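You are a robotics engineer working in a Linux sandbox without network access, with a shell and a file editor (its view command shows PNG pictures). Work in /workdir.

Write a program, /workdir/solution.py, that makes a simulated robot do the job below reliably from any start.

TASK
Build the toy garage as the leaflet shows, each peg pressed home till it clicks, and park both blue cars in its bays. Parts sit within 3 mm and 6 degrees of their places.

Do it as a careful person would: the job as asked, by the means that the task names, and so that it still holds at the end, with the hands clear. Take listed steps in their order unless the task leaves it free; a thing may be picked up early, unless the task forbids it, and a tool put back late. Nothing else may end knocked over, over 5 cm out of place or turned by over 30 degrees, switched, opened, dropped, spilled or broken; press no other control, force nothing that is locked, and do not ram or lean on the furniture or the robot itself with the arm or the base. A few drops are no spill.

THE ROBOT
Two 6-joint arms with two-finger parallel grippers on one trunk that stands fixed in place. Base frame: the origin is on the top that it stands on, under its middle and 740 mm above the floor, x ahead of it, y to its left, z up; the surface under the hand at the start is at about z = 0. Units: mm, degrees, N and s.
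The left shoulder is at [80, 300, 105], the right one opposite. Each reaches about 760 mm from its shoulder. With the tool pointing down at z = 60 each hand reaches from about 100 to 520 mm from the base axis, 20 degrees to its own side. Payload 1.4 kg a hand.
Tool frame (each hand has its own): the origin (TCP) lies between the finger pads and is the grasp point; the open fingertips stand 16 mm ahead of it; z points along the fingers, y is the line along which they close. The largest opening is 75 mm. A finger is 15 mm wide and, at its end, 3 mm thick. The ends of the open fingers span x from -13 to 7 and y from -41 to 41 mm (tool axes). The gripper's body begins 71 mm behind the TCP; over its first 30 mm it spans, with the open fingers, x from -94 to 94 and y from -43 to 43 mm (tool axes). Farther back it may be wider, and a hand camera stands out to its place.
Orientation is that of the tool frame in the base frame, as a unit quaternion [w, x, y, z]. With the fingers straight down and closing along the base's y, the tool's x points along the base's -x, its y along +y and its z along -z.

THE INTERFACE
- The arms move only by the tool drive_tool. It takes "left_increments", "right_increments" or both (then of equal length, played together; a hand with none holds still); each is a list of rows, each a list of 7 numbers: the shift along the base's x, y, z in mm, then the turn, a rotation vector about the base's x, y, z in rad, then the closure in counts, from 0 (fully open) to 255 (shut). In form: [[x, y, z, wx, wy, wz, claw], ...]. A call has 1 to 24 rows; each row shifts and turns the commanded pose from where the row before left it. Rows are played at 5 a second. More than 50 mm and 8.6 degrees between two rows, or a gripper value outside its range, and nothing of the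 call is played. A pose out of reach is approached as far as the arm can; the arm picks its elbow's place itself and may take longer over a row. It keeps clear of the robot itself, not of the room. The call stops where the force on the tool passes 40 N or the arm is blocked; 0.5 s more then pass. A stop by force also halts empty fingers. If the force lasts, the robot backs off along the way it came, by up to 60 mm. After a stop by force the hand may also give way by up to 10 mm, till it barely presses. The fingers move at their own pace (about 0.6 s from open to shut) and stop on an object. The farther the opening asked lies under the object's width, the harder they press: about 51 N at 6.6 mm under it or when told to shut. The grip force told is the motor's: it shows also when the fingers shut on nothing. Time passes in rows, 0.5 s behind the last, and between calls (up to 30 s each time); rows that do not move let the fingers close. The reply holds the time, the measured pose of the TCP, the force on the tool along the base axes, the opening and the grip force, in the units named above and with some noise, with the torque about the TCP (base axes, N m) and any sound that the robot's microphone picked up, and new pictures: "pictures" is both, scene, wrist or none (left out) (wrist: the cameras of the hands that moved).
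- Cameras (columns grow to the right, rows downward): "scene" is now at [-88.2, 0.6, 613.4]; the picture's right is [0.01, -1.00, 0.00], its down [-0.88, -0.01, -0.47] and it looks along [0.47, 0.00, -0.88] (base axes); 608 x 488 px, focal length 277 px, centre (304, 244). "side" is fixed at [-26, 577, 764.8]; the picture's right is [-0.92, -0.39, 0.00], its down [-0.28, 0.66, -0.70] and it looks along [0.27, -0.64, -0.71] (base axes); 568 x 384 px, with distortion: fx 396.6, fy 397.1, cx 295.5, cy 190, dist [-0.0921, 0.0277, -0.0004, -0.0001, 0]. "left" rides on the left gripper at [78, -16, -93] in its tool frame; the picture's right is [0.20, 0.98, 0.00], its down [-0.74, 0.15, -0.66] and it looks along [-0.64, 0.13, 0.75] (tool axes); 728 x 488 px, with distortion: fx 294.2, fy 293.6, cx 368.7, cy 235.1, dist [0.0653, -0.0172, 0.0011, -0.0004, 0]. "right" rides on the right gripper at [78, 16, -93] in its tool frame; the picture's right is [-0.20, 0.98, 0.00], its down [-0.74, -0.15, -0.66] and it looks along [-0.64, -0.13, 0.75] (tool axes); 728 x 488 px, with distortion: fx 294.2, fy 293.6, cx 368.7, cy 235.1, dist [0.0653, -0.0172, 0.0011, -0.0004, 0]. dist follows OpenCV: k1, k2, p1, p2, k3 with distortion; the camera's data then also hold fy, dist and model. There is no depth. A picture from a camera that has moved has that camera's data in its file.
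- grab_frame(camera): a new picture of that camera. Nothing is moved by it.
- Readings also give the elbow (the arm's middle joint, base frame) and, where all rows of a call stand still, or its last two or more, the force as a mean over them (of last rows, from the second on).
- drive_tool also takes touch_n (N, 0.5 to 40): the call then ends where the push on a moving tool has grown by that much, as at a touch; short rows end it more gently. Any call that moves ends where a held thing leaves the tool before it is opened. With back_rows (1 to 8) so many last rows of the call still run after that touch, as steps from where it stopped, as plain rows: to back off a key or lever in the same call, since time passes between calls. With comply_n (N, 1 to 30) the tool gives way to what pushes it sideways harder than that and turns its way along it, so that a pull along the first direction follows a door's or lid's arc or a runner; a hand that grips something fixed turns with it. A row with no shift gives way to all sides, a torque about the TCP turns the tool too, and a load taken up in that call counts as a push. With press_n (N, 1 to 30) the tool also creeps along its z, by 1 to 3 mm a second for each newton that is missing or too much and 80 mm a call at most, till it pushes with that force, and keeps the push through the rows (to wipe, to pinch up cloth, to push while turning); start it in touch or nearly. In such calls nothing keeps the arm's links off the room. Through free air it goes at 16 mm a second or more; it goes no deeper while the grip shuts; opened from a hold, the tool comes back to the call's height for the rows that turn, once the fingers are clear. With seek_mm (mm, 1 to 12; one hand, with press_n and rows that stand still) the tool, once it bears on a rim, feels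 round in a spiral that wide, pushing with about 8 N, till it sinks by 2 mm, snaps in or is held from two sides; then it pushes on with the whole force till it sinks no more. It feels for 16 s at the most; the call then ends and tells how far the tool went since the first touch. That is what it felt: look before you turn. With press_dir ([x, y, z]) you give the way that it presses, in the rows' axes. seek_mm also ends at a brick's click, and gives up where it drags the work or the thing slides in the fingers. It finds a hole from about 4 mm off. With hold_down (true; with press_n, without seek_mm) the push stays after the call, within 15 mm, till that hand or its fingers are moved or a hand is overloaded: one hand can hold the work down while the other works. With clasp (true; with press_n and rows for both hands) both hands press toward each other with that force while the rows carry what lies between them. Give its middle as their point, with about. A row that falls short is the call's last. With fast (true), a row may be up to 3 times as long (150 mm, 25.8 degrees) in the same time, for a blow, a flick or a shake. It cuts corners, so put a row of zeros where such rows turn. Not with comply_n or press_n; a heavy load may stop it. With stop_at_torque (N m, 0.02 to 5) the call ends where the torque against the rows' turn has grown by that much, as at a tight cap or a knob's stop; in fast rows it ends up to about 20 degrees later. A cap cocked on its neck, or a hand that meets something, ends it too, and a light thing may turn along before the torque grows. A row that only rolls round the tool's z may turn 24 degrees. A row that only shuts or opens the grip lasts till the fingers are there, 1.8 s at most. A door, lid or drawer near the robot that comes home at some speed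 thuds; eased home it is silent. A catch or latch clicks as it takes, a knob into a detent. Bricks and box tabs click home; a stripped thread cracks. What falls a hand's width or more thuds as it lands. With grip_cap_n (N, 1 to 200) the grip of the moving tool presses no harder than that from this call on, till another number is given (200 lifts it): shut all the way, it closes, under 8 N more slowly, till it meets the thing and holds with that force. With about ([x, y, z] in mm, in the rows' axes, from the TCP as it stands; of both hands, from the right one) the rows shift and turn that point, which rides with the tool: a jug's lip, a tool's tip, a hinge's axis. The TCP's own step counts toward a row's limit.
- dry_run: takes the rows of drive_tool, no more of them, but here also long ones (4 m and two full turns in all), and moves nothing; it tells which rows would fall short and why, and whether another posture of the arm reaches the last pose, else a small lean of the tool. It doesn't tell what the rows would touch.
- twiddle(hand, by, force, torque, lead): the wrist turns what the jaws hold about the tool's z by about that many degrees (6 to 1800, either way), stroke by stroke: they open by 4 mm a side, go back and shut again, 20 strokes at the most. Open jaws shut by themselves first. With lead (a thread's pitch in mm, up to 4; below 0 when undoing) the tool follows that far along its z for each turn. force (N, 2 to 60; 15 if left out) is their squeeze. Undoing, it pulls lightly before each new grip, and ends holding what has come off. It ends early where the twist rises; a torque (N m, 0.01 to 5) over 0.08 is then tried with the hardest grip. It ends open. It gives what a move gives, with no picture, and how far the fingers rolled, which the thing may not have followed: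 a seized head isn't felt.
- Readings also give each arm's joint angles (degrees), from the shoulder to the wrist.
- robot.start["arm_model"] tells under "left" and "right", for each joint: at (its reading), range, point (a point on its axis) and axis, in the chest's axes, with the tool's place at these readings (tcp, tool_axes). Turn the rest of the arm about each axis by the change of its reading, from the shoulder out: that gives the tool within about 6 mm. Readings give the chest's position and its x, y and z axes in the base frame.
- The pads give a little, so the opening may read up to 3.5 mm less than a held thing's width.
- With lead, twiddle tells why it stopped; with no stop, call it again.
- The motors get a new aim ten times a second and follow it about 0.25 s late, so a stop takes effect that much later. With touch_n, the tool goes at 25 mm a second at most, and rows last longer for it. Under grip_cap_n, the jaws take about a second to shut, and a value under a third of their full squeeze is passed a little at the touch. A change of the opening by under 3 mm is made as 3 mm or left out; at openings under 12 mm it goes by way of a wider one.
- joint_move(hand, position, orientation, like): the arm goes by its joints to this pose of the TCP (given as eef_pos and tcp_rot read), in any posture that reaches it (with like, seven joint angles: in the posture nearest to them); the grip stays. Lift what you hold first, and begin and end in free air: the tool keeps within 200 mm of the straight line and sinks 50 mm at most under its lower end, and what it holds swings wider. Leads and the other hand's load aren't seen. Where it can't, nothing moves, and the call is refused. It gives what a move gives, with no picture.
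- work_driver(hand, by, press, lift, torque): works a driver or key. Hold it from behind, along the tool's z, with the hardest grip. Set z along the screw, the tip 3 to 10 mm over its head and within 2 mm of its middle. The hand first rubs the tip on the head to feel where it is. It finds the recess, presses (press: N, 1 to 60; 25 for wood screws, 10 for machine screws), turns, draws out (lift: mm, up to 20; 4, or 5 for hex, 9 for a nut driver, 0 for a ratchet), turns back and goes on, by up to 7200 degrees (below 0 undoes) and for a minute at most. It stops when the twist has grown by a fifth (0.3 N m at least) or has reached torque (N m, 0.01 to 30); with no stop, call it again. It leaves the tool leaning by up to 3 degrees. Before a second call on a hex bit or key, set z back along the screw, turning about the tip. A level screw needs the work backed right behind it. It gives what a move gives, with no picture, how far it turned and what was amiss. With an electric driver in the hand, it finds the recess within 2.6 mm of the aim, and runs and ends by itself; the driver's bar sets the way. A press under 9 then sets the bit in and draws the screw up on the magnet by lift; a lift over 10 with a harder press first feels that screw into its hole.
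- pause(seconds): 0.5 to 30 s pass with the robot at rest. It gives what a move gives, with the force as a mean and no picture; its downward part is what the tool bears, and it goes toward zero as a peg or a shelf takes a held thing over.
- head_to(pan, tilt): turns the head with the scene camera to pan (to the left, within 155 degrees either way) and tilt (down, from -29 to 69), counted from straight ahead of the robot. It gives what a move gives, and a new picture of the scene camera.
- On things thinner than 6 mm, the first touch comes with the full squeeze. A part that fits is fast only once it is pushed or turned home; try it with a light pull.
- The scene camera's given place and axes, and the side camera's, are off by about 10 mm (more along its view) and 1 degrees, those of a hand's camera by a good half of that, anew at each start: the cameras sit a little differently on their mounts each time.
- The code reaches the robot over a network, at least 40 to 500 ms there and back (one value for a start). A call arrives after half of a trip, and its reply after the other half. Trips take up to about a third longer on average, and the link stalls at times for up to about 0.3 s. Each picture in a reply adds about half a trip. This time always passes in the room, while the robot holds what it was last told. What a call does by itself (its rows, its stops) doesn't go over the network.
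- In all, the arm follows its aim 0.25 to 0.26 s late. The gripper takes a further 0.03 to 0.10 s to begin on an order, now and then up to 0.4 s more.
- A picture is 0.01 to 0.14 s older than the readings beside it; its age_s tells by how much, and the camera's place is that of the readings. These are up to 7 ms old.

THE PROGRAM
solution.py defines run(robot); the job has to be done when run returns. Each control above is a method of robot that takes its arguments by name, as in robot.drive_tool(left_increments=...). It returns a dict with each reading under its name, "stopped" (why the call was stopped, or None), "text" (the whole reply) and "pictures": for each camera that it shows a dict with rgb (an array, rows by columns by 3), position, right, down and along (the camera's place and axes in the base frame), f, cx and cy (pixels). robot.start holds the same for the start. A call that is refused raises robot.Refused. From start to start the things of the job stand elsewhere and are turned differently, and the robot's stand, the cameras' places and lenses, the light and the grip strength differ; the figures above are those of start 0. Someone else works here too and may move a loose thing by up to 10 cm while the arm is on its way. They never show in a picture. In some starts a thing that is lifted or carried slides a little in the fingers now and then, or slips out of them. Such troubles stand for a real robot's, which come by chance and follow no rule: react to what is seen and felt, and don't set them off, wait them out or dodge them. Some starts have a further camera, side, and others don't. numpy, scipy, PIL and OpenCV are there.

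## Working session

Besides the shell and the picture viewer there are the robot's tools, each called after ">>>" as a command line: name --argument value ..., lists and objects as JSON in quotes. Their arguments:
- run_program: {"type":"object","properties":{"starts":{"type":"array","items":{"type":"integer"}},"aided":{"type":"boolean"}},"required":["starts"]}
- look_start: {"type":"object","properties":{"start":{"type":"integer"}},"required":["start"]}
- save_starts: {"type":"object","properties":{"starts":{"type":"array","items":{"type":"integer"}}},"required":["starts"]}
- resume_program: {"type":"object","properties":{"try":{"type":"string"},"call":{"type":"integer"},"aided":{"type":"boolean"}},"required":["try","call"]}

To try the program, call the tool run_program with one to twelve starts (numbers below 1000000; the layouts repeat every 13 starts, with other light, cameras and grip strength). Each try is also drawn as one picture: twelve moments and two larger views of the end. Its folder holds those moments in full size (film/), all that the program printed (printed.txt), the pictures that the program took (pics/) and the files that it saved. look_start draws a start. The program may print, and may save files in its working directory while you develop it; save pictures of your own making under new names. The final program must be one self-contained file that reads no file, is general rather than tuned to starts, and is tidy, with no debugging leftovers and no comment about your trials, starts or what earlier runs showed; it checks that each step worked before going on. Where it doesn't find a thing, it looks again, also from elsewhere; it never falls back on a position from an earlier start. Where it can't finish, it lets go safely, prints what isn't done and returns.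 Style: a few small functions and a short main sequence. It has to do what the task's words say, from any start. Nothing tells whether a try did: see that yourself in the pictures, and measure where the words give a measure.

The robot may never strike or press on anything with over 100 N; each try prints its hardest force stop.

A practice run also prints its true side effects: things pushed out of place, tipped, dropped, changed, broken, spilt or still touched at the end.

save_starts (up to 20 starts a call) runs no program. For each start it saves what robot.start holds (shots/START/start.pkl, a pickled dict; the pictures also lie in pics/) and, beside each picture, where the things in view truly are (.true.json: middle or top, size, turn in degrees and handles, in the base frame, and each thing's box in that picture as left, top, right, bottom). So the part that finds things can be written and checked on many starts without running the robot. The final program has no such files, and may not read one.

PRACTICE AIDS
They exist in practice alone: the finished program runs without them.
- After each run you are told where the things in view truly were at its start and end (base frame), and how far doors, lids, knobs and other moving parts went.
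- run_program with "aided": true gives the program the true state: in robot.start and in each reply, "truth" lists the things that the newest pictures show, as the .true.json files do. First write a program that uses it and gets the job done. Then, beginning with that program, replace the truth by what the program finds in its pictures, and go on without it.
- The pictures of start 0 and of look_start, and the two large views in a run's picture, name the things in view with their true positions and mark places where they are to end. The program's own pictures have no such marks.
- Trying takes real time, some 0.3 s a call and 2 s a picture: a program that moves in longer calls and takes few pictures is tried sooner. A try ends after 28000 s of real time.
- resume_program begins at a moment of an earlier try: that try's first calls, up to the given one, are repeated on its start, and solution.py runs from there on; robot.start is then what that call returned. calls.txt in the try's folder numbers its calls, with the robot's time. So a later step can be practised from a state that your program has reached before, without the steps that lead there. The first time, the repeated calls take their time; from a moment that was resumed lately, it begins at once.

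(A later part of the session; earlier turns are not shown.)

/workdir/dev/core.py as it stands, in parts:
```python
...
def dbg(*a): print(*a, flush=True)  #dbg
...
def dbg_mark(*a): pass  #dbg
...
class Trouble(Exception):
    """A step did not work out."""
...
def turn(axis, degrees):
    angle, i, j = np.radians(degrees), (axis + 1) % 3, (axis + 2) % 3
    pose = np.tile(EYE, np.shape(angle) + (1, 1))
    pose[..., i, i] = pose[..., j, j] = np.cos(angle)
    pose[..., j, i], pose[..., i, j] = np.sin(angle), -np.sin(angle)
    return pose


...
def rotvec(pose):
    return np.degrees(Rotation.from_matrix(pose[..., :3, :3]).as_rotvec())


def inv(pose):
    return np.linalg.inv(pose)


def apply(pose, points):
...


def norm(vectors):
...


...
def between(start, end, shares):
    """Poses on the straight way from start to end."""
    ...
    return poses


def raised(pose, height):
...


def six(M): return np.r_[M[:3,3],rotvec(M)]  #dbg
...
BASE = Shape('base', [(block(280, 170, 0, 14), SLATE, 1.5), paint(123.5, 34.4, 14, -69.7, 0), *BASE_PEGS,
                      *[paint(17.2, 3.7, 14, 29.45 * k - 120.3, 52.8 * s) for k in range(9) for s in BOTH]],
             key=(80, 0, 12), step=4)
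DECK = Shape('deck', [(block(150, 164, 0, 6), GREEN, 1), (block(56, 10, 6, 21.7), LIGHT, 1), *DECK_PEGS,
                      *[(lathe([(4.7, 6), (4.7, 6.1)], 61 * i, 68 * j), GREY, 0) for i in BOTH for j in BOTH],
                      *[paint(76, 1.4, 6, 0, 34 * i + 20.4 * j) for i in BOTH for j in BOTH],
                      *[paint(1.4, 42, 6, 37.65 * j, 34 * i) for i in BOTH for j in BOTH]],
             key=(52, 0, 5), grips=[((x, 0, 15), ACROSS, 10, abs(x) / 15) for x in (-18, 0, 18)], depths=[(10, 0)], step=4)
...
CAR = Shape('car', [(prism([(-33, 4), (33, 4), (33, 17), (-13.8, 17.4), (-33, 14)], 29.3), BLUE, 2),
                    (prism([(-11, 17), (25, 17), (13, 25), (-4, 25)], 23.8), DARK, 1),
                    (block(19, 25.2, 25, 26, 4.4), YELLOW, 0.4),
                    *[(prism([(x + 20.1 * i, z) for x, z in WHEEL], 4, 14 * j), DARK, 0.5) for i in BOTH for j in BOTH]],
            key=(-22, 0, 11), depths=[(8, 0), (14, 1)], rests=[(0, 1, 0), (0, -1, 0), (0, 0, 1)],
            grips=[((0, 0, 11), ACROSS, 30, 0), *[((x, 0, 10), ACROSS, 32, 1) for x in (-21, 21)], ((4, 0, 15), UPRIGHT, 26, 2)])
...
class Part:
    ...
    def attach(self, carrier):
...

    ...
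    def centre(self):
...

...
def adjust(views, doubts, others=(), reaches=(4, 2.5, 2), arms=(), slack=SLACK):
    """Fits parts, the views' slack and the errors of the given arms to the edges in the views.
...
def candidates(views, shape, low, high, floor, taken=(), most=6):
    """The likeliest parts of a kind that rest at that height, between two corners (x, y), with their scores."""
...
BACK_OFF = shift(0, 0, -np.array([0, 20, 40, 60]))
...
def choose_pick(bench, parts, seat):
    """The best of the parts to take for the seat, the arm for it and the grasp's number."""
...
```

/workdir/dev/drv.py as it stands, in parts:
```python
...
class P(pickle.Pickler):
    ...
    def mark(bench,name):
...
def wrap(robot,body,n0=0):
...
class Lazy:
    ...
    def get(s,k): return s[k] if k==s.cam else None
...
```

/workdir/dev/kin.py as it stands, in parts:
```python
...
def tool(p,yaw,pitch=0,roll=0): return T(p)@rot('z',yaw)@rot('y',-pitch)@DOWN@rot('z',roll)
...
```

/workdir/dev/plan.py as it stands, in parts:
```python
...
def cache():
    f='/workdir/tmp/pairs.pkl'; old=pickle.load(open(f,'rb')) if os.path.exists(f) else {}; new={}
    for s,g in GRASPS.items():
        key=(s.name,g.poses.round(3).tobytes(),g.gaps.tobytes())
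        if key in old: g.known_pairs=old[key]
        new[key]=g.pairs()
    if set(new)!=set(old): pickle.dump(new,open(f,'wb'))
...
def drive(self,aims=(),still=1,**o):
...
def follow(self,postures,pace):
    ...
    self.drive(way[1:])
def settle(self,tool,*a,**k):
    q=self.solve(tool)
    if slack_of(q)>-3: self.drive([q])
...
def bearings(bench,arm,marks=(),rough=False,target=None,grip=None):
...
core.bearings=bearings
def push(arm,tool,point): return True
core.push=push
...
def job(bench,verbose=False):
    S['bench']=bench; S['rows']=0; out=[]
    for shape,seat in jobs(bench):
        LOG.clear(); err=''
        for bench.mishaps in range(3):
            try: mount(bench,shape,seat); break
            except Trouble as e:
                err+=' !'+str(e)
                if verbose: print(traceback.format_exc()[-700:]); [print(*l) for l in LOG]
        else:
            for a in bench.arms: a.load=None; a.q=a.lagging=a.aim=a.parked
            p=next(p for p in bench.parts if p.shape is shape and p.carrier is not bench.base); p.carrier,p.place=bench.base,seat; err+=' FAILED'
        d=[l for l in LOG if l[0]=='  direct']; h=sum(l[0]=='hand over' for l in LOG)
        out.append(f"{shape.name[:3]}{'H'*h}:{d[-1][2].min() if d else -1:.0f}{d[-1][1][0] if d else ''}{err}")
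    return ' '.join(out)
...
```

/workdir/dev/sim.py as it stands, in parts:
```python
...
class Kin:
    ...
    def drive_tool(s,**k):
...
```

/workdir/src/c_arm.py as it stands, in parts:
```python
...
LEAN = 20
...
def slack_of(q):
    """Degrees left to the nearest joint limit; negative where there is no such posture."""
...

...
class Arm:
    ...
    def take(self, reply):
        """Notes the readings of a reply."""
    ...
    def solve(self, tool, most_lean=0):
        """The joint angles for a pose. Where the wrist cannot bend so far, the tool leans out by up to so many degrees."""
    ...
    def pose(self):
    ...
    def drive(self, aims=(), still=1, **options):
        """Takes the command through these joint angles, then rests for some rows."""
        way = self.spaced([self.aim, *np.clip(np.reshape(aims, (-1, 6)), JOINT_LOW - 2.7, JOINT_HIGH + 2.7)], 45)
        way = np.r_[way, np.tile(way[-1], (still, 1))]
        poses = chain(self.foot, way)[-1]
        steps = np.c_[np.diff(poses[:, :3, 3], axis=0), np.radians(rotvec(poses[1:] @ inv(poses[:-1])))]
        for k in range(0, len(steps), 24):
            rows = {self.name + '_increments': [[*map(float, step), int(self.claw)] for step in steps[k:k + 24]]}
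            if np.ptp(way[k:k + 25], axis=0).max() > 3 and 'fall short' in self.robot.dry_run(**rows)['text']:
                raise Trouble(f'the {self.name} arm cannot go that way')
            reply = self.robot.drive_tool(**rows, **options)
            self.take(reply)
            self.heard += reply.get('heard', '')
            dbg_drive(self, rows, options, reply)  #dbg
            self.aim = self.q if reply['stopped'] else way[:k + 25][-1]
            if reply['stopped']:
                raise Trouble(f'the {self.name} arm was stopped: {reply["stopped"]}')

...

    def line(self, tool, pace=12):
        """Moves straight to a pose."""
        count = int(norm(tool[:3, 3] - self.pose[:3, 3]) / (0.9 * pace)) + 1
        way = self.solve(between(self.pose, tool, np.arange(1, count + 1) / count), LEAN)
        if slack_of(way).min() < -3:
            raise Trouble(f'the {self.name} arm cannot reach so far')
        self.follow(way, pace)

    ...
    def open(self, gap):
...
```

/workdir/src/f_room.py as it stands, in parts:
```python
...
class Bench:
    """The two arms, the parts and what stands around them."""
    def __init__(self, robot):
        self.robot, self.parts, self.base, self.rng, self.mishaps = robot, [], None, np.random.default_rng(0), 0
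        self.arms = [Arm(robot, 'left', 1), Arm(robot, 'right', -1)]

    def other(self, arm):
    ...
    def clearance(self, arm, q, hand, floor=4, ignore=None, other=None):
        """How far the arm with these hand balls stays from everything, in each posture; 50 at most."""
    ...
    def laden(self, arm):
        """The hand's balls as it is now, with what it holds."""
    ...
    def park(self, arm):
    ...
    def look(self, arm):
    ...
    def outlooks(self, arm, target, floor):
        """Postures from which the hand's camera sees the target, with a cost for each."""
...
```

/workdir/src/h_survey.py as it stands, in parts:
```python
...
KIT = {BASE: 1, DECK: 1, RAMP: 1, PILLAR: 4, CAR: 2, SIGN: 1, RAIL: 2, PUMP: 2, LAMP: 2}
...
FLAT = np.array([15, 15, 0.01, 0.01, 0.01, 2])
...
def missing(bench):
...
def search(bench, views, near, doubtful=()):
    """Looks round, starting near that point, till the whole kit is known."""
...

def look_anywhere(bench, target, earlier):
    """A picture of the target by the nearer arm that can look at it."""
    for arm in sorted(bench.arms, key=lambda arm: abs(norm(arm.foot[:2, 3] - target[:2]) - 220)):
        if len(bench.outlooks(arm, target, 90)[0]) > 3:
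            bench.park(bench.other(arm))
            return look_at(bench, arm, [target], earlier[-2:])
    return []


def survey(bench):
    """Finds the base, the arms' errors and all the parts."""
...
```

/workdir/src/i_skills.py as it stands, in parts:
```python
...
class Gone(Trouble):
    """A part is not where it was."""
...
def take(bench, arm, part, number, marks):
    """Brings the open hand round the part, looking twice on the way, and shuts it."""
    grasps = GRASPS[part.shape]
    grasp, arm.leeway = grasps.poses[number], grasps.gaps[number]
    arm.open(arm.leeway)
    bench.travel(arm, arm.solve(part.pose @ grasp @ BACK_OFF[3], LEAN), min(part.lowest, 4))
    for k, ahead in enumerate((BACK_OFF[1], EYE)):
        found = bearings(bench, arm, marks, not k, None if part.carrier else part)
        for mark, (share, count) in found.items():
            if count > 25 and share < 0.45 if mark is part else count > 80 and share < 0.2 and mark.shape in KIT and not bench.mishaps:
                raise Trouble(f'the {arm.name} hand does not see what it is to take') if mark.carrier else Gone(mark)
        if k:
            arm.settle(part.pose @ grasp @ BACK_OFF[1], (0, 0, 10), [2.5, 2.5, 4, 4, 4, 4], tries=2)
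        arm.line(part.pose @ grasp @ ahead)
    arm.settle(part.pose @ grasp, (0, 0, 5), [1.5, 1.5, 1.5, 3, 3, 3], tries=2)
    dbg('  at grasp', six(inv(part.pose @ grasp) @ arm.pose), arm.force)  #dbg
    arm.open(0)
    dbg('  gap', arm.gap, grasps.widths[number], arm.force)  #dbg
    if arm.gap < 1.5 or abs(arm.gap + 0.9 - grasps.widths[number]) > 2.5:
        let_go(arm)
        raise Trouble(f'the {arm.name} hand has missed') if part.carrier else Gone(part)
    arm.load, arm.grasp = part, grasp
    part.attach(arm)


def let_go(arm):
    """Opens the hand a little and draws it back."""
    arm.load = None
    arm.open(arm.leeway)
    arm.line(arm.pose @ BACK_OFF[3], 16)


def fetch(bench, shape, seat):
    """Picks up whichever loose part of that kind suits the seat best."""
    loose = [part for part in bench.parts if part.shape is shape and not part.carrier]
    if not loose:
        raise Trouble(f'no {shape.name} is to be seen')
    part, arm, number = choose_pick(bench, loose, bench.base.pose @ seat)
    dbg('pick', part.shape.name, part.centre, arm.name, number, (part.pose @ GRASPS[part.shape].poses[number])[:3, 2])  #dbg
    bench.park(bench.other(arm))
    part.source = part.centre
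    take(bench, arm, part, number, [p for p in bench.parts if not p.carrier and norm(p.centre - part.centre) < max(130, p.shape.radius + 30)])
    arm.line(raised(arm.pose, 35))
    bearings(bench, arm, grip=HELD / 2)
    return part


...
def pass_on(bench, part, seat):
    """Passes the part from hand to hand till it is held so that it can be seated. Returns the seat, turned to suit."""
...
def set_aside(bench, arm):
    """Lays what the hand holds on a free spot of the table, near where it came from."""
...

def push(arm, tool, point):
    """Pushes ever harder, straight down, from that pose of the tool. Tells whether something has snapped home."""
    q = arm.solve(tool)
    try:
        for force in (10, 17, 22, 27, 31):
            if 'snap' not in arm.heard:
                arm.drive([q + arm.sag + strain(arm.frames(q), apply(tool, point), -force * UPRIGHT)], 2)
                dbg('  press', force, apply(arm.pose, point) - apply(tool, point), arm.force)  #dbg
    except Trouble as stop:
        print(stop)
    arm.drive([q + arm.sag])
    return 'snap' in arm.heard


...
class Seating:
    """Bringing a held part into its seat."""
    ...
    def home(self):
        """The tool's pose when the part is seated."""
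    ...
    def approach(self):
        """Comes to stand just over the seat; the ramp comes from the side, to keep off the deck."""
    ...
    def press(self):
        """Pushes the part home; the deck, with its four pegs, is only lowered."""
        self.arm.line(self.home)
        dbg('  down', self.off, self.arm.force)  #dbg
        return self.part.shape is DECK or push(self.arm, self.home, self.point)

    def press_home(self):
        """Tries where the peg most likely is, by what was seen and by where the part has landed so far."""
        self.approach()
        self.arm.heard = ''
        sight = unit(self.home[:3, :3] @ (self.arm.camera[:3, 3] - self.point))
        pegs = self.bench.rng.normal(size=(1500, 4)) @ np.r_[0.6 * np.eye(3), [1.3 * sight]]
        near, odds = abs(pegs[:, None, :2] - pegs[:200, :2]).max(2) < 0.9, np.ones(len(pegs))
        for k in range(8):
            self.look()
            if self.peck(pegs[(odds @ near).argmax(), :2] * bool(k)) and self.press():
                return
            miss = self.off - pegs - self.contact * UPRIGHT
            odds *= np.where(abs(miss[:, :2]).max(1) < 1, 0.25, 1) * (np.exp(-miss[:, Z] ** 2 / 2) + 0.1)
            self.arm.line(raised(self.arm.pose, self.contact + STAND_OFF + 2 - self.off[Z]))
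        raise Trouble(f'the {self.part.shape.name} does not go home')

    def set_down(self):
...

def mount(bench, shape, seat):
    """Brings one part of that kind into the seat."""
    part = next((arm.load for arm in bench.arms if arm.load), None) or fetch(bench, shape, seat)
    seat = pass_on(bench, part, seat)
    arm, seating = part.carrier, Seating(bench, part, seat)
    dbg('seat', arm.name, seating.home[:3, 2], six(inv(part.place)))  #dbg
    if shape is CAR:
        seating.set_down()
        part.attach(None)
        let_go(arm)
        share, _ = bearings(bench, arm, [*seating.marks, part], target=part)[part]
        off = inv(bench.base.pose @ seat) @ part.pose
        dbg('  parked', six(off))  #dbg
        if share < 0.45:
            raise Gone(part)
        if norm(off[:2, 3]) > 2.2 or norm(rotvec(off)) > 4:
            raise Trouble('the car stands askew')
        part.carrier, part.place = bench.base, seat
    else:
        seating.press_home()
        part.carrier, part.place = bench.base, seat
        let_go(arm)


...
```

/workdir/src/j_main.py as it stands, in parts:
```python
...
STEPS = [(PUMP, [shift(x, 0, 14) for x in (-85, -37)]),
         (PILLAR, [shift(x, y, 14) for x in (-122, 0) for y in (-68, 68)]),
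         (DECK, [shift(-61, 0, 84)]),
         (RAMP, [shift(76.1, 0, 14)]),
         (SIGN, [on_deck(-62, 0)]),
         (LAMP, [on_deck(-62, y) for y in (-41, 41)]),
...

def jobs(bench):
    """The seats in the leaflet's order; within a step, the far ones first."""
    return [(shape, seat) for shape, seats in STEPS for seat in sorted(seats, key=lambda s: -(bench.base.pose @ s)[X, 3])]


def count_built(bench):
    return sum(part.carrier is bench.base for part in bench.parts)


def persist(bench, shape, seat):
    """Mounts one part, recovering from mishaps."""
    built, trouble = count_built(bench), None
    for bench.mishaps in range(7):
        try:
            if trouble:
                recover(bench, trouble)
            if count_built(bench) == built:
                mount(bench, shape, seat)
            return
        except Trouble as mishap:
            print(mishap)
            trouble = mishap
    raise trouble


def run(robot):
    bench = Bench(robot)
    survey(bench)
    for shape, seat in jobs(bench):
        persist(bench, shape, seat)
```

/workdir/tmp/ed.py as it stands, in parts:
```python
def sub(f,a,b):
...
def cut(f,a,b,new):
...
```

```bash
cd /workdir; cat > tmp/a.py <<'E'
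import sys; sys.path.insert(0,'/workdir/tmp')
from ed import *
cut('c_arm.py',"    def line(self","    def settle(",'''    def line(self, tool, pace=12, must=True):
        """Moves straight to a pose, or, unless it must get there, as far toward it as the joints allow."""
        count = int(norm(tool[:3, 3] - self.pose[:3, 3]) / (0.9 * pace)) + 1
        way = self.solve(between(self.pose, tool, np.arange(1, count + 1) / count), LEAN)
        way = way[np.minimum.accumulate(slack_of(way)) > -3]
        if must and len(way) < count:
            raise Trouble(f'the {self.name} arm cannot reach so far')
        if len(way):
            self.follow(way, pace)

''')
sub('c_arm.py',"""            if np.ptp(way[k:k + 25], axis=0).max() > 3 and 'fall short' in self.robot.dry_run(**rows)['text']:
                raise Trouble(f'the {self.name} arm cannot go that way')
            reply = self.robot.drive_tool(**rows, **options)
""","""            try:
                if np.ptp(way[k:k + 25], axis=0).max() > 3 and 'fall short' in self.robot.dry_run(**rows)['text']:
                    raise Trouble(f'the {self.name} arm cannot go that way')
                reply = self.robot.drive_tool(**rows, **options)
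            except self.robot.Refused as refusal:
                raise Trouble(f'the {self.name} arm refuses: {refusal}')
""")
sub('i_skills.py',"""            if count > 25 and share < 0.45 if mark is part else count > 80 and share < 0.2 and mark.shape in KIT and not bench.mishaps:
                raise Trouble(f'the {arm.name} hand does not see what it is to take') if mark.carrier else Gone(mark)
""","""            if mark is part and count > 25 and share < 0.45:
                raise Trouble(f'the {arm.name} hand does not see what it is to take') if part.carrier else Gone(part)
            if count > 80 and share < 0.2 and mark.shape in KIT and not bench.mishaps:
                raise Gone(mark.carrier or mark)
""")
sub('i_skills.py',"arm.line(arm.pose @ BACK_OFF[3], 16)","arm.line(arm.pose @ BACK_OFF[3], 16, must=False)")
sub('i_skills.py','''    """Picks up whichever loose part of that kind suits the seat best."""''','''    """Picks up whichever loose part of that kind suits the seat best, but first one that lies on the garage."""''')
sub('i_skills.py',"choose_pick(bench, loose, bench","choose_pick(bench, [part for part in loose if part.lowest > 10] or loose, bench")
sub('i_skills.py',"""    take(bench, arm, part, number, [p for p in bench.parts if not p.carrier and norm(p.centre - part.centre) < max(130, p.shape.radius + 30)])
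    arm.line(raised(arm.pose, 35))
""","""    marks = [mark for mark in bench.parts if norm(mark.centre - part.centre) < max(130, mark.shape.radius + 30)]
    take(bench, arm, part, number, marks)
    arm.line(raised(arm.pose, 35), must=False)
""")
sub('i_skills.py','''        """Pushes the part home; the deck, with its four pegs, is only lowered."""
        self.arm.line(self.home)
        dbg('  down', self.off, self.arm.force)  #dbg
        return self.part.shape is DECK or push(self.arm, self.home, self.point)
''','''        """Pushes the part down. Tells whether it is home: the deck, which has no catch, when it is low enough."""
        self.arm.line(self.home)
        dbg('  down', self.off, self.arm.force)  #dbg
        if self.part.shape is DECK:
            push(self.arm, self.home, self.point, (6, 12))
            self.look()
            return self.off[Z] < 2 and norm(rotvec(self.arm.pose @ inv(self.home))) < 3
        return push(self.arm, self.home, self.point, (10, 17, 22, 27, 31))
''')
sub('i_skills.py',"def push(arm, tool, point):","def push(arm, tool, point, forces):")
sub('i_skills.py',"for force in (10, 17, 22, 27, 31):","for force in forces:")
sub('i_skills.py',"""        self.approach()
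        self.arm.heard = ''
""","""        self.approach()
""")
cut('i_skills.py',"def mount(",None,'''def check_car(bench, arm, car, seat):
    """Counts the car as parked if it is seen to stand well within its bay."""
    car.attach(None)
    deck = next(part for part in bench.parts if part.shape is DECK)
    share, count = bearings(bench, arm, [deck, car], True, car).get(car, (0, 0))
    off = inv(bench.base.pose @ seat) @ car.pose
    dbg('  parked', six(off))  #dbg
    if share < 0.45:
        raise Gone(car)
    if norm(off[:2, 3]) > 2 or norm(rotvec(off)) > 4:
        raise Trouble('a car stands askew')
    car.carrier, car.place = bench.base, seat


def mount(bench, shape, seat):
    """Brings one part of that kind into the seat."""
    part = next((arm.load for arm in bench.arms if arm.load), None) or fetch(bench, shape, seat)
    seat = pass_on(bench, part, seat)
    arm, seating = part.carrier, Seating(bench, part, seat)
    dbg('seat', arm.name, seating.home[:3, 2], six(inv(part.place)))  #dbg
    arm.heard = ''
    try:
        seating.set_down() if shape is CAR else seating.press_home()
    except Trouble:
        if 'snap' not in arm.heard:
            raise
    if shape is CAR:
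        part.attach(None)
        let_go(arm)
        check_car(bench, arm, part, seat)
    else:
        part.carrier, part.place = bench.base, seat
        let_go(arm)


def refind_base(bench):
    """Looks for the base again, with all that is built on it."""
    base, views = bench.base, []
    top = max([90] + [part.centre[Z] + part.shape.size[Z] / 2 for part in bench.parts if part.carrier is base])
    for target in apply(base.pose, [(90, 0, 14), (0, 50, 14), (0, -50, 14), (-60, 0, 14)]):
        views += look_anywhere(bench, target, views, top)
    found = candidates(views, BASE, base.centre - 220, base.centre + 220, 0)
    if not found or found[0][0] < 0.4:
        raise Trouble('the base is not to be seen')
    place = raised(found[0][1].place, -found[0][1].place[Z, 3])
    base.place = max(place, place @ turn(Z, 180), key=lambda pose: pose[:3, X] @ base.place[:3, X])
    adjust(views, {base: FLAT}, bench.parts)


def get_clear(bench, arm):
    """Draws a hand back that is close to something."""
    if bench.clearance(arm, arm.lagging[None], bench.laden(arm), other=bench.other(arm).lagging)[0] < 12:
        arm.line(raised(arm.pose, 25) if arm.load else arm.pose @ BACK_OFF[2], must=False)


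def recover(bench, trouble):
    """Gets the hands free and the picture of the table right again."""
    gone = getattr(trouble, 'part', None)
    for arm in bench.arms:
        if arm.load:
            arm.drive(still=3)
            if arm.gap < 1.5:
                gone, arm.load = arm.load, None
                gone.attach(None)
        if not arm.load and arm.claw == 255:
            arm.open(arm.leeway)
    for arm in sorted(bench.arms, key=lambda arm: bool(arm.load)):
        get_clear(bench, arm)
        if arm.load and arm.load is gone:
            set_aside(bench, arm)
    if gone is bench.base:
        refind_base(bench)
    elif gone in bench.parts:
        bench.parts.remove(gone)
    if missing(bench):
        search(bench, [], (gone or bench.base).centre * [1, 1, 0])
    for arm in bench.arms:
        if bench.other(arm).load:
            bench.park(arm)


''')
sub('h_survey.py',"def look_anywhere(bench, target, earlier):","def look_anywhere(bench, target, earlier, floor=90):")
sub('h_survey.py',"bench.outlooks(arm, target, 90)[0]","bench.outlooks(arm, target, floor)[0]")
sub('h_survey.py',"earlier[-2:])","earlier[-2:], floor)")
cut('j_main.py',"def jobs(",None,'''def jobs(bench):
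    """The seats that are still empty, in the leaflet's order; within a step, the far ones first."""
    built = np.array([part.place[:3, 3] for part in bench.parts if part.carrier is bench.base] + [np.zeros(3)])
    return [(shape, seat) for shape, seats in STEPS for seat in sorted(seats, key=lambda s: -(bench.base.pose @ s)[X, 3])
            if norm(built - seat[:3, 3]).min() > 1]


def check_cars(bench):
    """Looks once more at the cars, which nothing holds in their bays."""
    for car in [part for part in bench.parts if part.shape is CAR]:
        for view in look_anywhere(bench, car.centre, []):
            check_car(bench, view.arm, car, car.place)


def build(bench):
    """Mounts one part after the other, recovering from mishaps."""
    trouble, checked = None, False
    while not checked:
        left = len(jobs(bench))
        try:
            if trouble:
                recover(bench, trouble)
            if left:
                dbg_mark(bench, jobs(bench)[0][0].name)  #dbg
                mount(bench, *jobs(bench)[0])
            else:
                check_cars(bench)
                checked = True
            trouble, bench.mishaps = None, 0
        except Trouble as mishap:
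            print(mishap)
            trouble, bench.mishaps, bench.patience = mishap, bench.mishaps + 1, bench.patience - 1
            if bench.mishaps > 8 or not bench.patience:
                raise


def withdraw(bench):
    """Lays down what is still held and takes both hands away from the garage."""
    for arm in sorted(bench.arms, key=lambda arm: -abs(arm.lagging - arm.parked).max()):
        for _ in range(3):
            try:
                get_clear(bench, arm)
                if arm.load:
                    set_aside(bench, arm)
                bench.park(arm)
                break
            except Trouble as mishap:
                print(mishap)


def run(robot):
    bench = Bench(robot)
    try:
        survey(bench)
        build(bench)
        print('The garage is built and both cars are parked.')
    except Trouble as trouble:
        print(f'Giving up: {trouble}. Not in place:', ', '.join(shape.name for shape, _ in jobs(bench)) if bench.base else 'all')
    if bench.base:
        withdraw(bench)
''')
sub('f_room.py',"""        self.robot, self.parts, self.base, self.rng, self.mishaps = robot, [], None, np.random.default_rng(0), 0
""","""        self.robot, self.parts, self.base, self.rng = robot, [], None, np.random.default_rng(0)
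        self.mishaps, self.patience = 0, 40
""")
E
python tmp/a.py; python build.py; cat > dev/full.py <<'E'
import sys; sys.path.insert(0,'/workdir/dev')
from drv import *
def run(robot): wrap(robot,core.run)
E
sed -i 's/^def push(arm,tool,point)/def push(arm,tool,point,f)/; s/^    for shape,seat in jobs(bench):/    for shape,seat in list(jobs(bench)):/' dev/plan.py; cd dev; python plan.py 0 8 | cut -c1-300; grep -n "def rest_of_job" -A5 drv.py
```

```text
0 base [257.  -7.] 45.0 pum:1r pumH:2l pil:1r pil:0r pil:1r pil:1r dec:0l ram:1l sig:1r lam:1r lam:1r car:2r car:2r rai:1r raiH:1l 18
8 base [287. 233.] 161.0 pumH:1l pumH:2l pil:2l pilHH:1l pil:2l pilHH:0l dec:0l ramHH:4l sig:5l lam:1l lam:2l carH:5l carHH:2l raiH:1l raiH:1l 30
42:def rest_of_job(bench):
43-    for shape,seat in jobs(bench)[count_built(bench):]:
44-        core.dbg_mark(bench,shape.name); persist(bench,shape,seat)
45-    core.dbg_mark(bench,'end')
46-    for a in sorted(bench.arms,key=lambda a:-abs(a.lagging-a.parked).max()): bench.park(a)
47-import re
```

>>> run_program --starts '[1,2,6,8,10,11,13]' --aided true

```text
start 1: the program ran to its end; ended at 1004 s after 655 calls; force stops 0; side effects: none; picture: runs/022_start1/film.png
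truly, at the start (base frame, mm): garage base middle [321.0, 208.0, 12.0], turned -162.0 degrees; parking deck middle [386.0, 450.0, 25.0], turned -177.0 degrees; mini coupe middle [240.0, -50.0, 17.0], turned -90.0 degrees; mini coupe middle [142.0, -171.0, 13.0], turned 89.0 degrees; fuel pump middle [389.0, -128.0, 12.0], turned 115.0 degrees; fuel pump middle [380.0, 33.0, 11.0], turned -90.0 degrees; pillar middle [465.0, -18.0, 45.0], turned -90.0 degrees; pillar middle [465.0, -76.0, 45.0], turned -90.0 degrees; pillar middle [465.0, -134.0, 45.0], turned -90.0 degrees; pillar middle [465.0, -192.0, 45.0], turned -90.0 degrees; garage ramp middle [255.0, 489.0, 45.0], turned -90.0 degrees; lamp post middle [400.0, -18.0, 38.0], turned -90.0 degrees; lamp post middle [400.0, -76.0, 38.0], turned -90.0 degrees; parking sign middle [330.0, -192.0, 36.0], turned -90.0 degrees; railing middle [325.0, -41.0, 9.0], turned 12.0 degrees; railing middle [251.0, -164.0, 9.0], turned 155.0 degrees
truly, at the end (base frame, mm): garage base middle [322.0, 207.0, 12.0], turned -162.0 degrees; parking deck middle [101.0, 601.0, 29.0], turned -17.0 degrees; mini coupe middle [240.0, -50.0, 17.0], turned -90.0 degrees; mini coupe middle [142.0, -171.0, 13.0], turned 89.0 degrees; fuel pump middle [403.0, 232.0, 37.0], turned -163.0 degrees; fuel pump middle [358.0, 218.0, 37.0], turned 17.0 degrees; pillar middle [459.0, 179.0, 55.0], turned -163.0 degrees; pillar middle [418.0, 308.0, 55.0], turned -72.0 degrees; pillar middle [343.0, 142.0, 55.0], turned -72.0 degrees; pillar middle [302.0, 272.0, 55.0], turned 108.0 degrees; garage ramp middle [255.0, 489.0, 45.0], turned -90.0 degrees; lamp post middle [400.0, -18.0, 38.0], turned -90.0 degrees; lamp post middle [400.0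, -76.0, 38.0], turned -90.0 degrees; parking sign middle [330.0, -192.0, 36.0], turned -90.0 degrees; railing middle [325.0, -41.0, 9.0], turned 12.0 degrees; railing middle [251.0, -164.0, 9.0], turned 155.0 degrees

start 2: the program ran to its end; ended at 1007 s after 531 calls; force stops 0; side effects: none; picture: runs/022_start2/film.png
truly, at the start (base frame, mm): garage base middle [393.0, 190.0, 12.0], turned -98.0 degrees; parking deck middle [400.0, 490.0, 25.0], turned -90.0 degrees; mini coupe middle [240.0, -50.0, 17.0], turned -90.0 degrees; mini coupe middle [263.0, -195.0, 17.0], turned -32.0 degrees; fuel pump middle [385.0, -121.0, 12.0], turned -178.0 degrees; fuel pump middle [412.0, -214.0, 13.0], turned 94.0 degrees; pillar middle [465.0, -18.0, 45.0], turned -90.0 degrees; pillar middle [465.0, -76.0, 45.0], turned -90.0 degrees; pillar middle [465.0, -134.0, 45.0], turned -90.0 degrees; pillar middle [465.0, -192.0, 45.0], turned -90.0 degrees; garage ramp middle [252.0, 516.0, 28.0], turned -77.0 degrees; lamp post middle [400.0, -18.0, 38.0], turned -90.0 degrees; lamp post middle [400.0, -76.0, 38.0], turned -90.0 degrees; parking sign middle [330.0, -192.0, 36.0], turned -90.0 degrees; railing middle [202.0, 40.0, 5.0], turned -1.0 degrees; railing middle [220.0, -126.0, 9.0], turned 100.0 degrees
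truly, at the end (base frame, mm): garage base middle [392.0, 190.0, 12.0], turned -98.0 degrees; parking deck middle [189.0, 253.0, 11.0], turned 87.0 degrees; mini coupe middle [239.0, -50.0, 17.0], turned -90.0 degrees; mini coupe middle [262.0, -195.0, 17.0], turned -32.0 degrees; fuel pump middle [404.0, 274.0, 37.0], turned -98.0 degrees; fuel pump middle [398.0, 227.0, 37.0], turned -98.0 degrees; pillar middle [477.0, 301.0, 55.0], turned 82.0 degrees; pillar middle [460.0, 181.0, 55.0], turned 82.0 degrees; pillar middle [342.0, 320.0, 55.0], turned 81.0 degrees; pillar middle [325.0, 200.0, 55.0], turned -8.0 degrees; garage ramp middle [252.0, 516.0, 28.0], turned -77.0 degrees; lamp post middle [399.0, -18.0, 38.0], turned -90.0 degrees; lamp post middle [399.0, -76.0, 38.0], turned -90.0 degrees; parking sign middle [329.0, -192.0, 36.0], turned -90.0 degrees; railing middle [202.0, 40.0, 5.0], turned -1.0 degrees; railing middle [219.0, -126.0, 9.0], turned 100.0 degrees

start 6: the program ran to its end; ended at 922 s after 552 calls; force stops 3, the hardest at 47 N; side effects: garage deck is still touched; picture: runs/022_start6/film.png
truly, at the start (base frame, mm): garage base middle [297.0, 262.0, 12.0], turned -95.0 degrees; parking deck middle [354.0, 547.0, 25.0], turned -7.0 degrees; mini coupe middle [190.0, 0.0, 17.0], turned -90.0 degrees; mini coupe middle [0.0, -114.0, 13.0], turned 8.0 degrees; fuel pump middle [266.0, 52.0, 12.0], turned -81.0 degrees; fuel pump middle [350.0, -142.0, 27.0], turned -90.0 degrees; pillar middle [415.0, 32.0, 45.0], turned -90.0 degrees; pillar middle [415.0, -26.0, 45.0], turned -90.0 degrees; pillar middle [415.0, -84.0, 45.0], turned -90.0 degrees; pillar middle [415.0, -142.0, 45.0], turned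 -90.0 degrees; garage ramp middle [198.0, 586.0, 28.0], turned -87.0 degrees; lamp post middle [350.0, 32.0, 38.0], turned -90.0 degrees; lamp post middle [350.0, -26.0, 38.0], turned -90.0 degrees; parking sign middle [280.0, -142.0, 36.0], turned -90.0 degrees; railing middle [367.0, 101.0, 5.0], turned 14.0 degrees; railing middle [202.0, -107.0, 9.0], turned 114.0 degrees
truly, at the end (base frame, mm): garage base middle [295.0, 263.0, 12.0], turned -94.0 degrees; parking deck middle [289.0, 328.0, 109.0], turned -94.0 degrees; mini coupe middle [190.0, 0.0, 17.0], turned -90.0 degrees; mini coupe middle [0.0, -114.0, 13.0], turned 8.0 degrees; fuel pump middle [297.0, 300.0, 37.0], turned 85.0 degrees; fuel pump middle [301.0, 347.0, 37.0], turned 85.0 degrees; pillar middle [372.0, 379.0, 55.0], turned -94.0 degrees; pillar middle [362.0, 257.0, 55.0], turned 85.0 degrees; pillar middle [236.0, 390.0, 55.0], turned 85.0 degrees; pillar middle [227.0, 268.0, 55.0], turned 86.0 degrees; garage ramp middle [198.0, 586.0, 28.0], turned -87.0 degrees; lamp post middle [350.0, 32.0, 38.0], turned -90.0 degrees; lamp post middle [350.0, -26.0, 38.0], turned -90.0 degrees; parking sign middle [280.0, -142.0, 36.0], turned -90.0 degrees; railing middle [367.0, 101.0, 5.0], turned 14.0 degrees; railing middle [202.0, -107.0, 9.0], turned 114.0 degrees

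start 8: the program ran to its end; ended at 995 s after 647 calls; force stops 2, the hardest at 43 N; side effects: none; picture: runs/022_start8/film.png
truly, at the start (base frame, mm): garage base middle [297.0, 231.0, 12.0], turned 161.0 degrees; parking deck middle [400.0, 490.0, 25.0], turned -90.0 degrees; mini coupe middle [240.0, -50.0, 17.0], turned -90.0 degrees; mini coupe middle [240.0, -155.0, 17.0], turned -90.0 degrees; fuel pump middle [334.0, -131.0, 12.0], turned 97.0 degrees; fuel pump middle [424.0, 52.0, 8.0], turned -132.0 degrees; pillar middle [465.0, -18.0, 45.0], turned -90.0 degrees; pillar middle [465.0, -76.0, 45.0], turned -90.0 degrees; pillar middle [465.0, -134.0, 45.0], turned -90.0 degrees; pillar middle [465.0, -192.0, 45.0], turned -90.0 degrees; garage ramp middle [260.0, 473.0, 28.0], turned 74.0 degrees; lamp post middle [400.0, -18.0, 38.0], turned -90.0 degrees; lamp post middle [400.0, -76.0, 38.0], turned -90.0 degrees; parking sign middle [330.0, -192.0, 36.0], turned -90.0 degrees; railing middle [199.0, 54.0, 5.0], turned -1.0 degrees; railing middle [142.0, -156.0, 5.0], turned 138.0 degrees
truly, at the end (base frame, mm): garage base middle [296.0, 231.0, 12.0], turned 161.0 degrees; parking deck middle [142.0, 675.0, 35.0], turned -71.0 degrees; mini coupe middle [240.0, -50.0, 17.0], turned -90.0 degrees; mini coupe middle [240.0, -155.0, 17.0], turned -90.0 degrees; fuel pump middle [377.0, 203.0, 37.0], turned 162.0 degrees; fuel pump middle [331.0, 219.0, 37.0], turned 161.0 degrees; pillar middle [434.0, 256.0, 55.0], turned 71.0 degrees; pillar middle [390.0, 127.0, 55.0], turned 71.0 degrees; pillar middle [319.0, 295.0, 55.0], turned -18.0 degrees; pillar middle [274.0, 167.0, 55.0], turned -19.0 degrees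; garage ramp middle [260.0, 473.0, 28.0], turned 74.0 degrees; lamp post middle [400.0, -18.0, 38.0], turned -90.0 degrees; lamp post middle [400.0, -76.0, 38.0], turned -90.0 degrees; parking sign middle [330.0, -192.0, 36.0], turned -90.0 degrees; railing middle [199.0, 54.0, 5.0], turned -1.0 degrees; railing middle [142.0, -156.0, 5.0], turned 138.0 degrees

start 10: the program ran to its end; ended at 979 s after 633 calls; force stops 0; side effects: garage deck is still touched; picture: runs/022_start10/film.png
truly, at the start (base frame, mm): garage base middle [333.0, 193.0, 12.0], turned 86.0 degrees; parking deck middle [380.0, 491.0, 25.0], turned -172.0 degrees; mini coupe middle [233.0, -36.0, 17.0], turned -136.0 degrees; mini coupe middle [68.0, -142.0, 13.0], turned 126.0 degrees; fuel pump middle [376.0, -143.0, 12.0], turned 85.0 degrees; fuel pump middle [414.0, -168.0, 12.0], turned -63.0 degrees; pillar middle [465.0, -18.0, 45.0], turned -90.0 degrees; pillar middle [465.0, -76.0, 45.0], turned -90.0 degrees; pillar middle [465.0, -134.0, 45.0], turned -90.0 degrees; pillar middle [465.0, -192.0, 45.0], turned -90.0 degrees; garage ramp middle [255.0, 489.0, 45.0], turned -90.0 degrees; lamp post middle [400.0, -18.0, 38.0], turned -90.0 degrees; lamp post middle [400.0, -76.0, 38.0], turned -90.0 degrees; parking sign middle [330.0, -192.0, 36.0], turned -90.0 degrees; railing middle [346.0, -15.0, 9.0], turned 157.0 degrees; railing middle [278.0, -121.0, 9.0], turned 143.0 degrees
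truly, at the end (base frame, mm): garage base middle [333.0, 192.0, 12.0], turned 85.0 degrees; parking deck middle [104.0, 464.0, 44.0], turned 5.0 degrees; mini coupe middle [233.0, -36.0, 17.0], turned -136.0 degrees; mini coupe middle [68.0, -142.0, 13.0], turned 126.0 degrees; fuel pump middle [330.0, 155.0, 37.0], turned -95.0 degrees; fuel pump middle [325.0, 108.0, 37.0], turned 86.0 degrees; pillar middle [401.0, 186.0, 55.0], turned -95.0 degrees; pillar middle [265.0, 198.0, 55.0], turned -95.0 degrees; pillar middle [390.0, 65.0, 55.0], turned -94.0 degrees; pillar middle [254.0, 77.0, 55.0], turned -5.0 degrees; garage ramp middle [255.0, 488.0, 45.0], turned -90.0 degrees; lamp post middle [400.0, -18.0, 38.0], turned -90.0 degrees; lamp post middle [400.0, -76.0, 38.0], turned -90.0 degrees; parking sign middle [330.0, -192.0, 36.0], turned -90.0 degrees; railing middle [346.0, -15.0, 9.0], turned 157.0 degrees; railing middle [278.0, -121.0, 9.0], turned 143.0 degrees

start 11: the program ran to its end; ended at 2520 s after 1454 calls; force stops 0; side effects: none; picture: runs/022_start11/film.png
truly, at the start (base frame, mm): garage base middle [265.0, -189.0, 12.0], turned 82.0 degrees; parking deck middle [400.0, 90.0, 25.0], turned -90.0 degrees; mini coupe middle [240.0, -450.0, 17.0], turned -90.0 degrees; mini coupe middle [46.0, -577.0, 13.0], turned -137.0 degrees; fuel pump middle [260.0, -362.0, 8.0], turned 91.0 degrees; fuel pump middle [362.0, -535.0, 12.0], turned 145.0 degrees; pillar middle [465.0, -418.0, 45.0], turned -90.0 degrees; pillar middle [465.0, -476.0, 45.0], turned -90.0 degrees; pillar middle [465.0, -534.0, 45.0], turned -90.0 degrees; pillar middle [465.0, -592.0, 45.0], turned -90.0 degrees; garage ramp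 middle [243.0, 96.0, 28.0], turned -89.0 degrees; lamp post middle [400.0, -418.0, 38.0], turned -90.0 degrees; lamp post middle [400.0, -476.0, 38.0], turned -90.0 degrees; parking sign middle [330.0, -592.0, 36.0], turned -90.0 degrees; railing middle [360.0, -440.0, 9.0], turned 100.0 degrees; railing middle [127.0, -459.0, 5.0], turned -47.0 degrees
truly, at the end (base frame, mm): garage base middle [266.0, -191.0, 12.0], turned 82.0 degrees; parking deck middle [259.0, -252.0, 95.0], turned 82.0 degrees; mini coupe middle [239.0, -450.0, 17.0], turned -90.0 degrees; mini coupe middle [46.0, -577.0, 13.0], turned -137.0 degrees; fuel pump middle [255.0, -275.0, 37.0], turned 82.0 degrees; fuel pump middle [261.0, -227.0, 37.0], turned -98.0 degrees; pillar middle [334.0, -200.0, 55.0], turned 173.0 degrees; pillar middle [318.0, -320.0, 55.0], turned -7.0 degrees; pillar middle [199.0, -182.0, 55.0], turned -97.0 degrees; pillar middle [183.0, -303.0, 55.0], turned 82.0 degrees; garage ramp middle [221.0, 106.0, 28.0], turned -106.0 degrees; lamp post middle [399.0, -417.0, 38.0], turned -90.0 degrees; lamp post middle [399.0, -475.0, 38.0], turned -90.0 degrees; parking sign middle [329.0, -592.0, 36.0], turned -90.0 degrees; railing middle [359.0, -440.0, 9.0], turned 100.0 degrees; railing middle [127.0, -459.0, 5.0], turned -47.0 degrees

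start 13: the program ran to its end; ended at 1061 s after 741 calls; force stops 0; side effects: none; picture: runs/022_start13/film.png
truly, at the start (base frame, mm): garage base middle [253.0, -2.0, 12.0], turned 46.0 degrees; parking deck middle [399.0, 291.0, 25.0], turned -90.0 degrees; mini coupe middle [240.0, -250.0, 17.0], turned -90.0 degrees; mini coupe middle [242.0, -386.0, 17.0], turned -132.0 degrees; fuel pump middle [361.0, -336.0, 12.0], turned -78.0 degrees; fuel pump middle [400.0, -392.0, 27.0], turned -90.0 degrees; pillar middle [465.0, -218.0, 45.0], turned -90.0 degrees; pillar middle [465.0, -276.0, 45.0], turned -90.0 degrees; pillar middle [465.0, -334.0, 45.0], turned -90.0 degrees; pillar middle [465.0, -392.0, 45.0], turned -90.0 degrees; garage ramp middle [254.0, 289.0, 45.0], turned -90.0 degrees; lamp post middle [400.0, -218.0, 38.0], turned -90.0 degrees; lamp post middle [400.0, -276.0, 38.0], turned -90.0 degrees; parking sign middle [330.0, -392.0, 36.0], turned -90.0 degrees; railing middle [328.0, -234.0, 9.0], turned 103.0 degrees; railing middle [294.0, -270.0, 16.0], turned -90.0 degrees
truly, at the end (base frame, mm): garage base middle [253.0, -3.0, 12.0], turned 46.0 degrees; parking deck middle [210.0, -48.0, 95.0], turned 46.0 degrees; mini coupe middle [186.0, -24.0, 103.0], turned 46.0 degrees; mini coupe middle [235.0, -71.0, 103.0], turned 46.0 degrees; fuel pump middle [193.0, -64.0, 37.0], turned -134.0 degrees; fuel pump middle [227.0, -29.0, 37.0], turned -134.0 degrees; pillar middle [119.0, -43.0, 55.0], turned 46.0 degrees; pillar middle [216.0, -138.0, 55.0], turned 45.0 degrees; pillar middle [204.0, 45.0, 55.0], turned -45.0 degrees; pillar middle [301.0, -51.0, 55.0], turned 45.0 degrees; garage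 ramp middle [306.0, 52.0, 55.0], turned 46.0 degrees; lamp post middle [137.0, -63.0, 124.0], turned -45.0 degrees; lamp post middle [196.0, -121.0, 124.0], turned -45.0 degrees; parking sign middle [167.0, -92.0, 122.0], turned 45.0 degrees; railing middle [159.0, 3.0, 102.0], turned 46.0 degrees; railing middle [262.0, -98.0, 102.0], turned -134.0 degrees
```

```bash
cd /workdir; sort -k2 -n tmp/mem.txt | tail -2; cat > dev/brief.sh <<'E'
#!/bin/bash
# brief.sh RUN [from-pattern]
f=/workdir/runs/$1/out.txt
sed -n "/${2:-.}/,\$p" $f | grep -v "track\|look \|truth-mine\|  press\|  off\|aimed\|pecked\|jiggled\|  down\|at grasp\|  gap\|snap\|  via\|  tray" | cut -c1-${3:-170}
E
chmod +x dev/brief.sh; for s in 1 2 6 8 10 11 13; do echo "== $s"; grep -v "^ \|^==\|^pick\|^seat\|^hand over" runs/022_start$s/out.txt | cut -c1-150 | uniq -c | head -40; done
```

```text
16:36:31 2005 1979 0.60
16:41:01 2014 1969 0.63
== 1
      1 a pump is not where it was
      1 a base is not where it was
      1 the base is not to be seen
      2 a base is not where it was
      1 the base is not to be seen
      3 a base is not where it was
      1 the base is not to be seen
      1 Giving up: the base is not to be seen. Not in place: deck, ramp, sign, lamp, lamp, car, car, railing, railing
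      1 cpu 85.197375523 655
== 2
      1 a base is not where it was
      1 the base is not to be seen
      1 a base is not where it was
      1 the base is not to be seen
      1 a base is not where it was
      1 the base is not to be seen
      1 a base is not where it was
      1 the base is not to be seen
      1 a base is not where it was
      1 Giving up: a base is not where it was. Not in place: deck, ramp, sign, lamp, lamp, car, car, railing, railing
      1 cpu 74.388617179 531
== 6
      1 a base is not where it was
      1 the base is not to be seen
      2 a base is not where it was
      1 the base is not to be seen
      1 a base is not where it was
      1 the base is not to be seen
      2 a base is not where it was
      1 Giving up: a base is not where it was. Not in place: deck, ramp, sign, lamp, lamp, car, car, railing, railing
      1 the left arm was stopped: stopped in row 11 (left hand): the force on the tool passed its limit at 43 N (the readings are from after the stop); the co
      1 the left arm was stopped: stopped in row 10 (left hand): the force on the tool passed its limit at 47 N (the readings are from after the stop); the co
      1 the left arm was stopped: stopped in row 9 (left hand): the force on the tool passed its limit at 47 N (the readings are from after the stop); the com
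      1 cpu 78.059145322 552
== 8
      1 a pump is not where it was
      7 a base is not where it was
      1 the base is not to be seen
      1 a base is not where it was
      1 Giving up: a base is not where it was. Not in place: deck, ramp, sign, lamp, lamp, car, car, railing, railing
      1 the left arm was stopped: stopped in row 12 (left hand): the force on the tool passed its limit at 43 N (the readings are from after the stop); the co
      1 the left arm was stopped: stopped in row 11 (left hand): the force on the tool passed its limit at 43 N (the readings are from after the stop); the co
      1 cpu 81.562271921 647
== 10
      2 a pump is not where it was
      1 a base is not where it was
      1 the base is not to be seen
      1 a base is not where it was
      1 the base is not to be seen
      1 a base is not where it was
      1 the base is not to be seen
      3 a base is not where it was
      1 Giving up: a base is not where it was. Not in place: deck, ramp, sign, lamp, lamp, car, car, railing, railing
      1 cpu 83.114005043 633
== 11
      1 a pump is not where it was
      1 the right hand has missed
      1 a pillar is not where it was
      2 the pillar does not go home
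      1 a pillar is not where it was
      9 a ramp is not where it was
      1 Giving up: a ramp is not where it was. Not in place: ramp, sign, lamp, lamp, car, car, railing, railing
      1 cpu 133.038911526 1454
== 13
      2 a car stands askew
      1 The garage is built and both cars are parked.
      1 cpu 102.740689306 741
```

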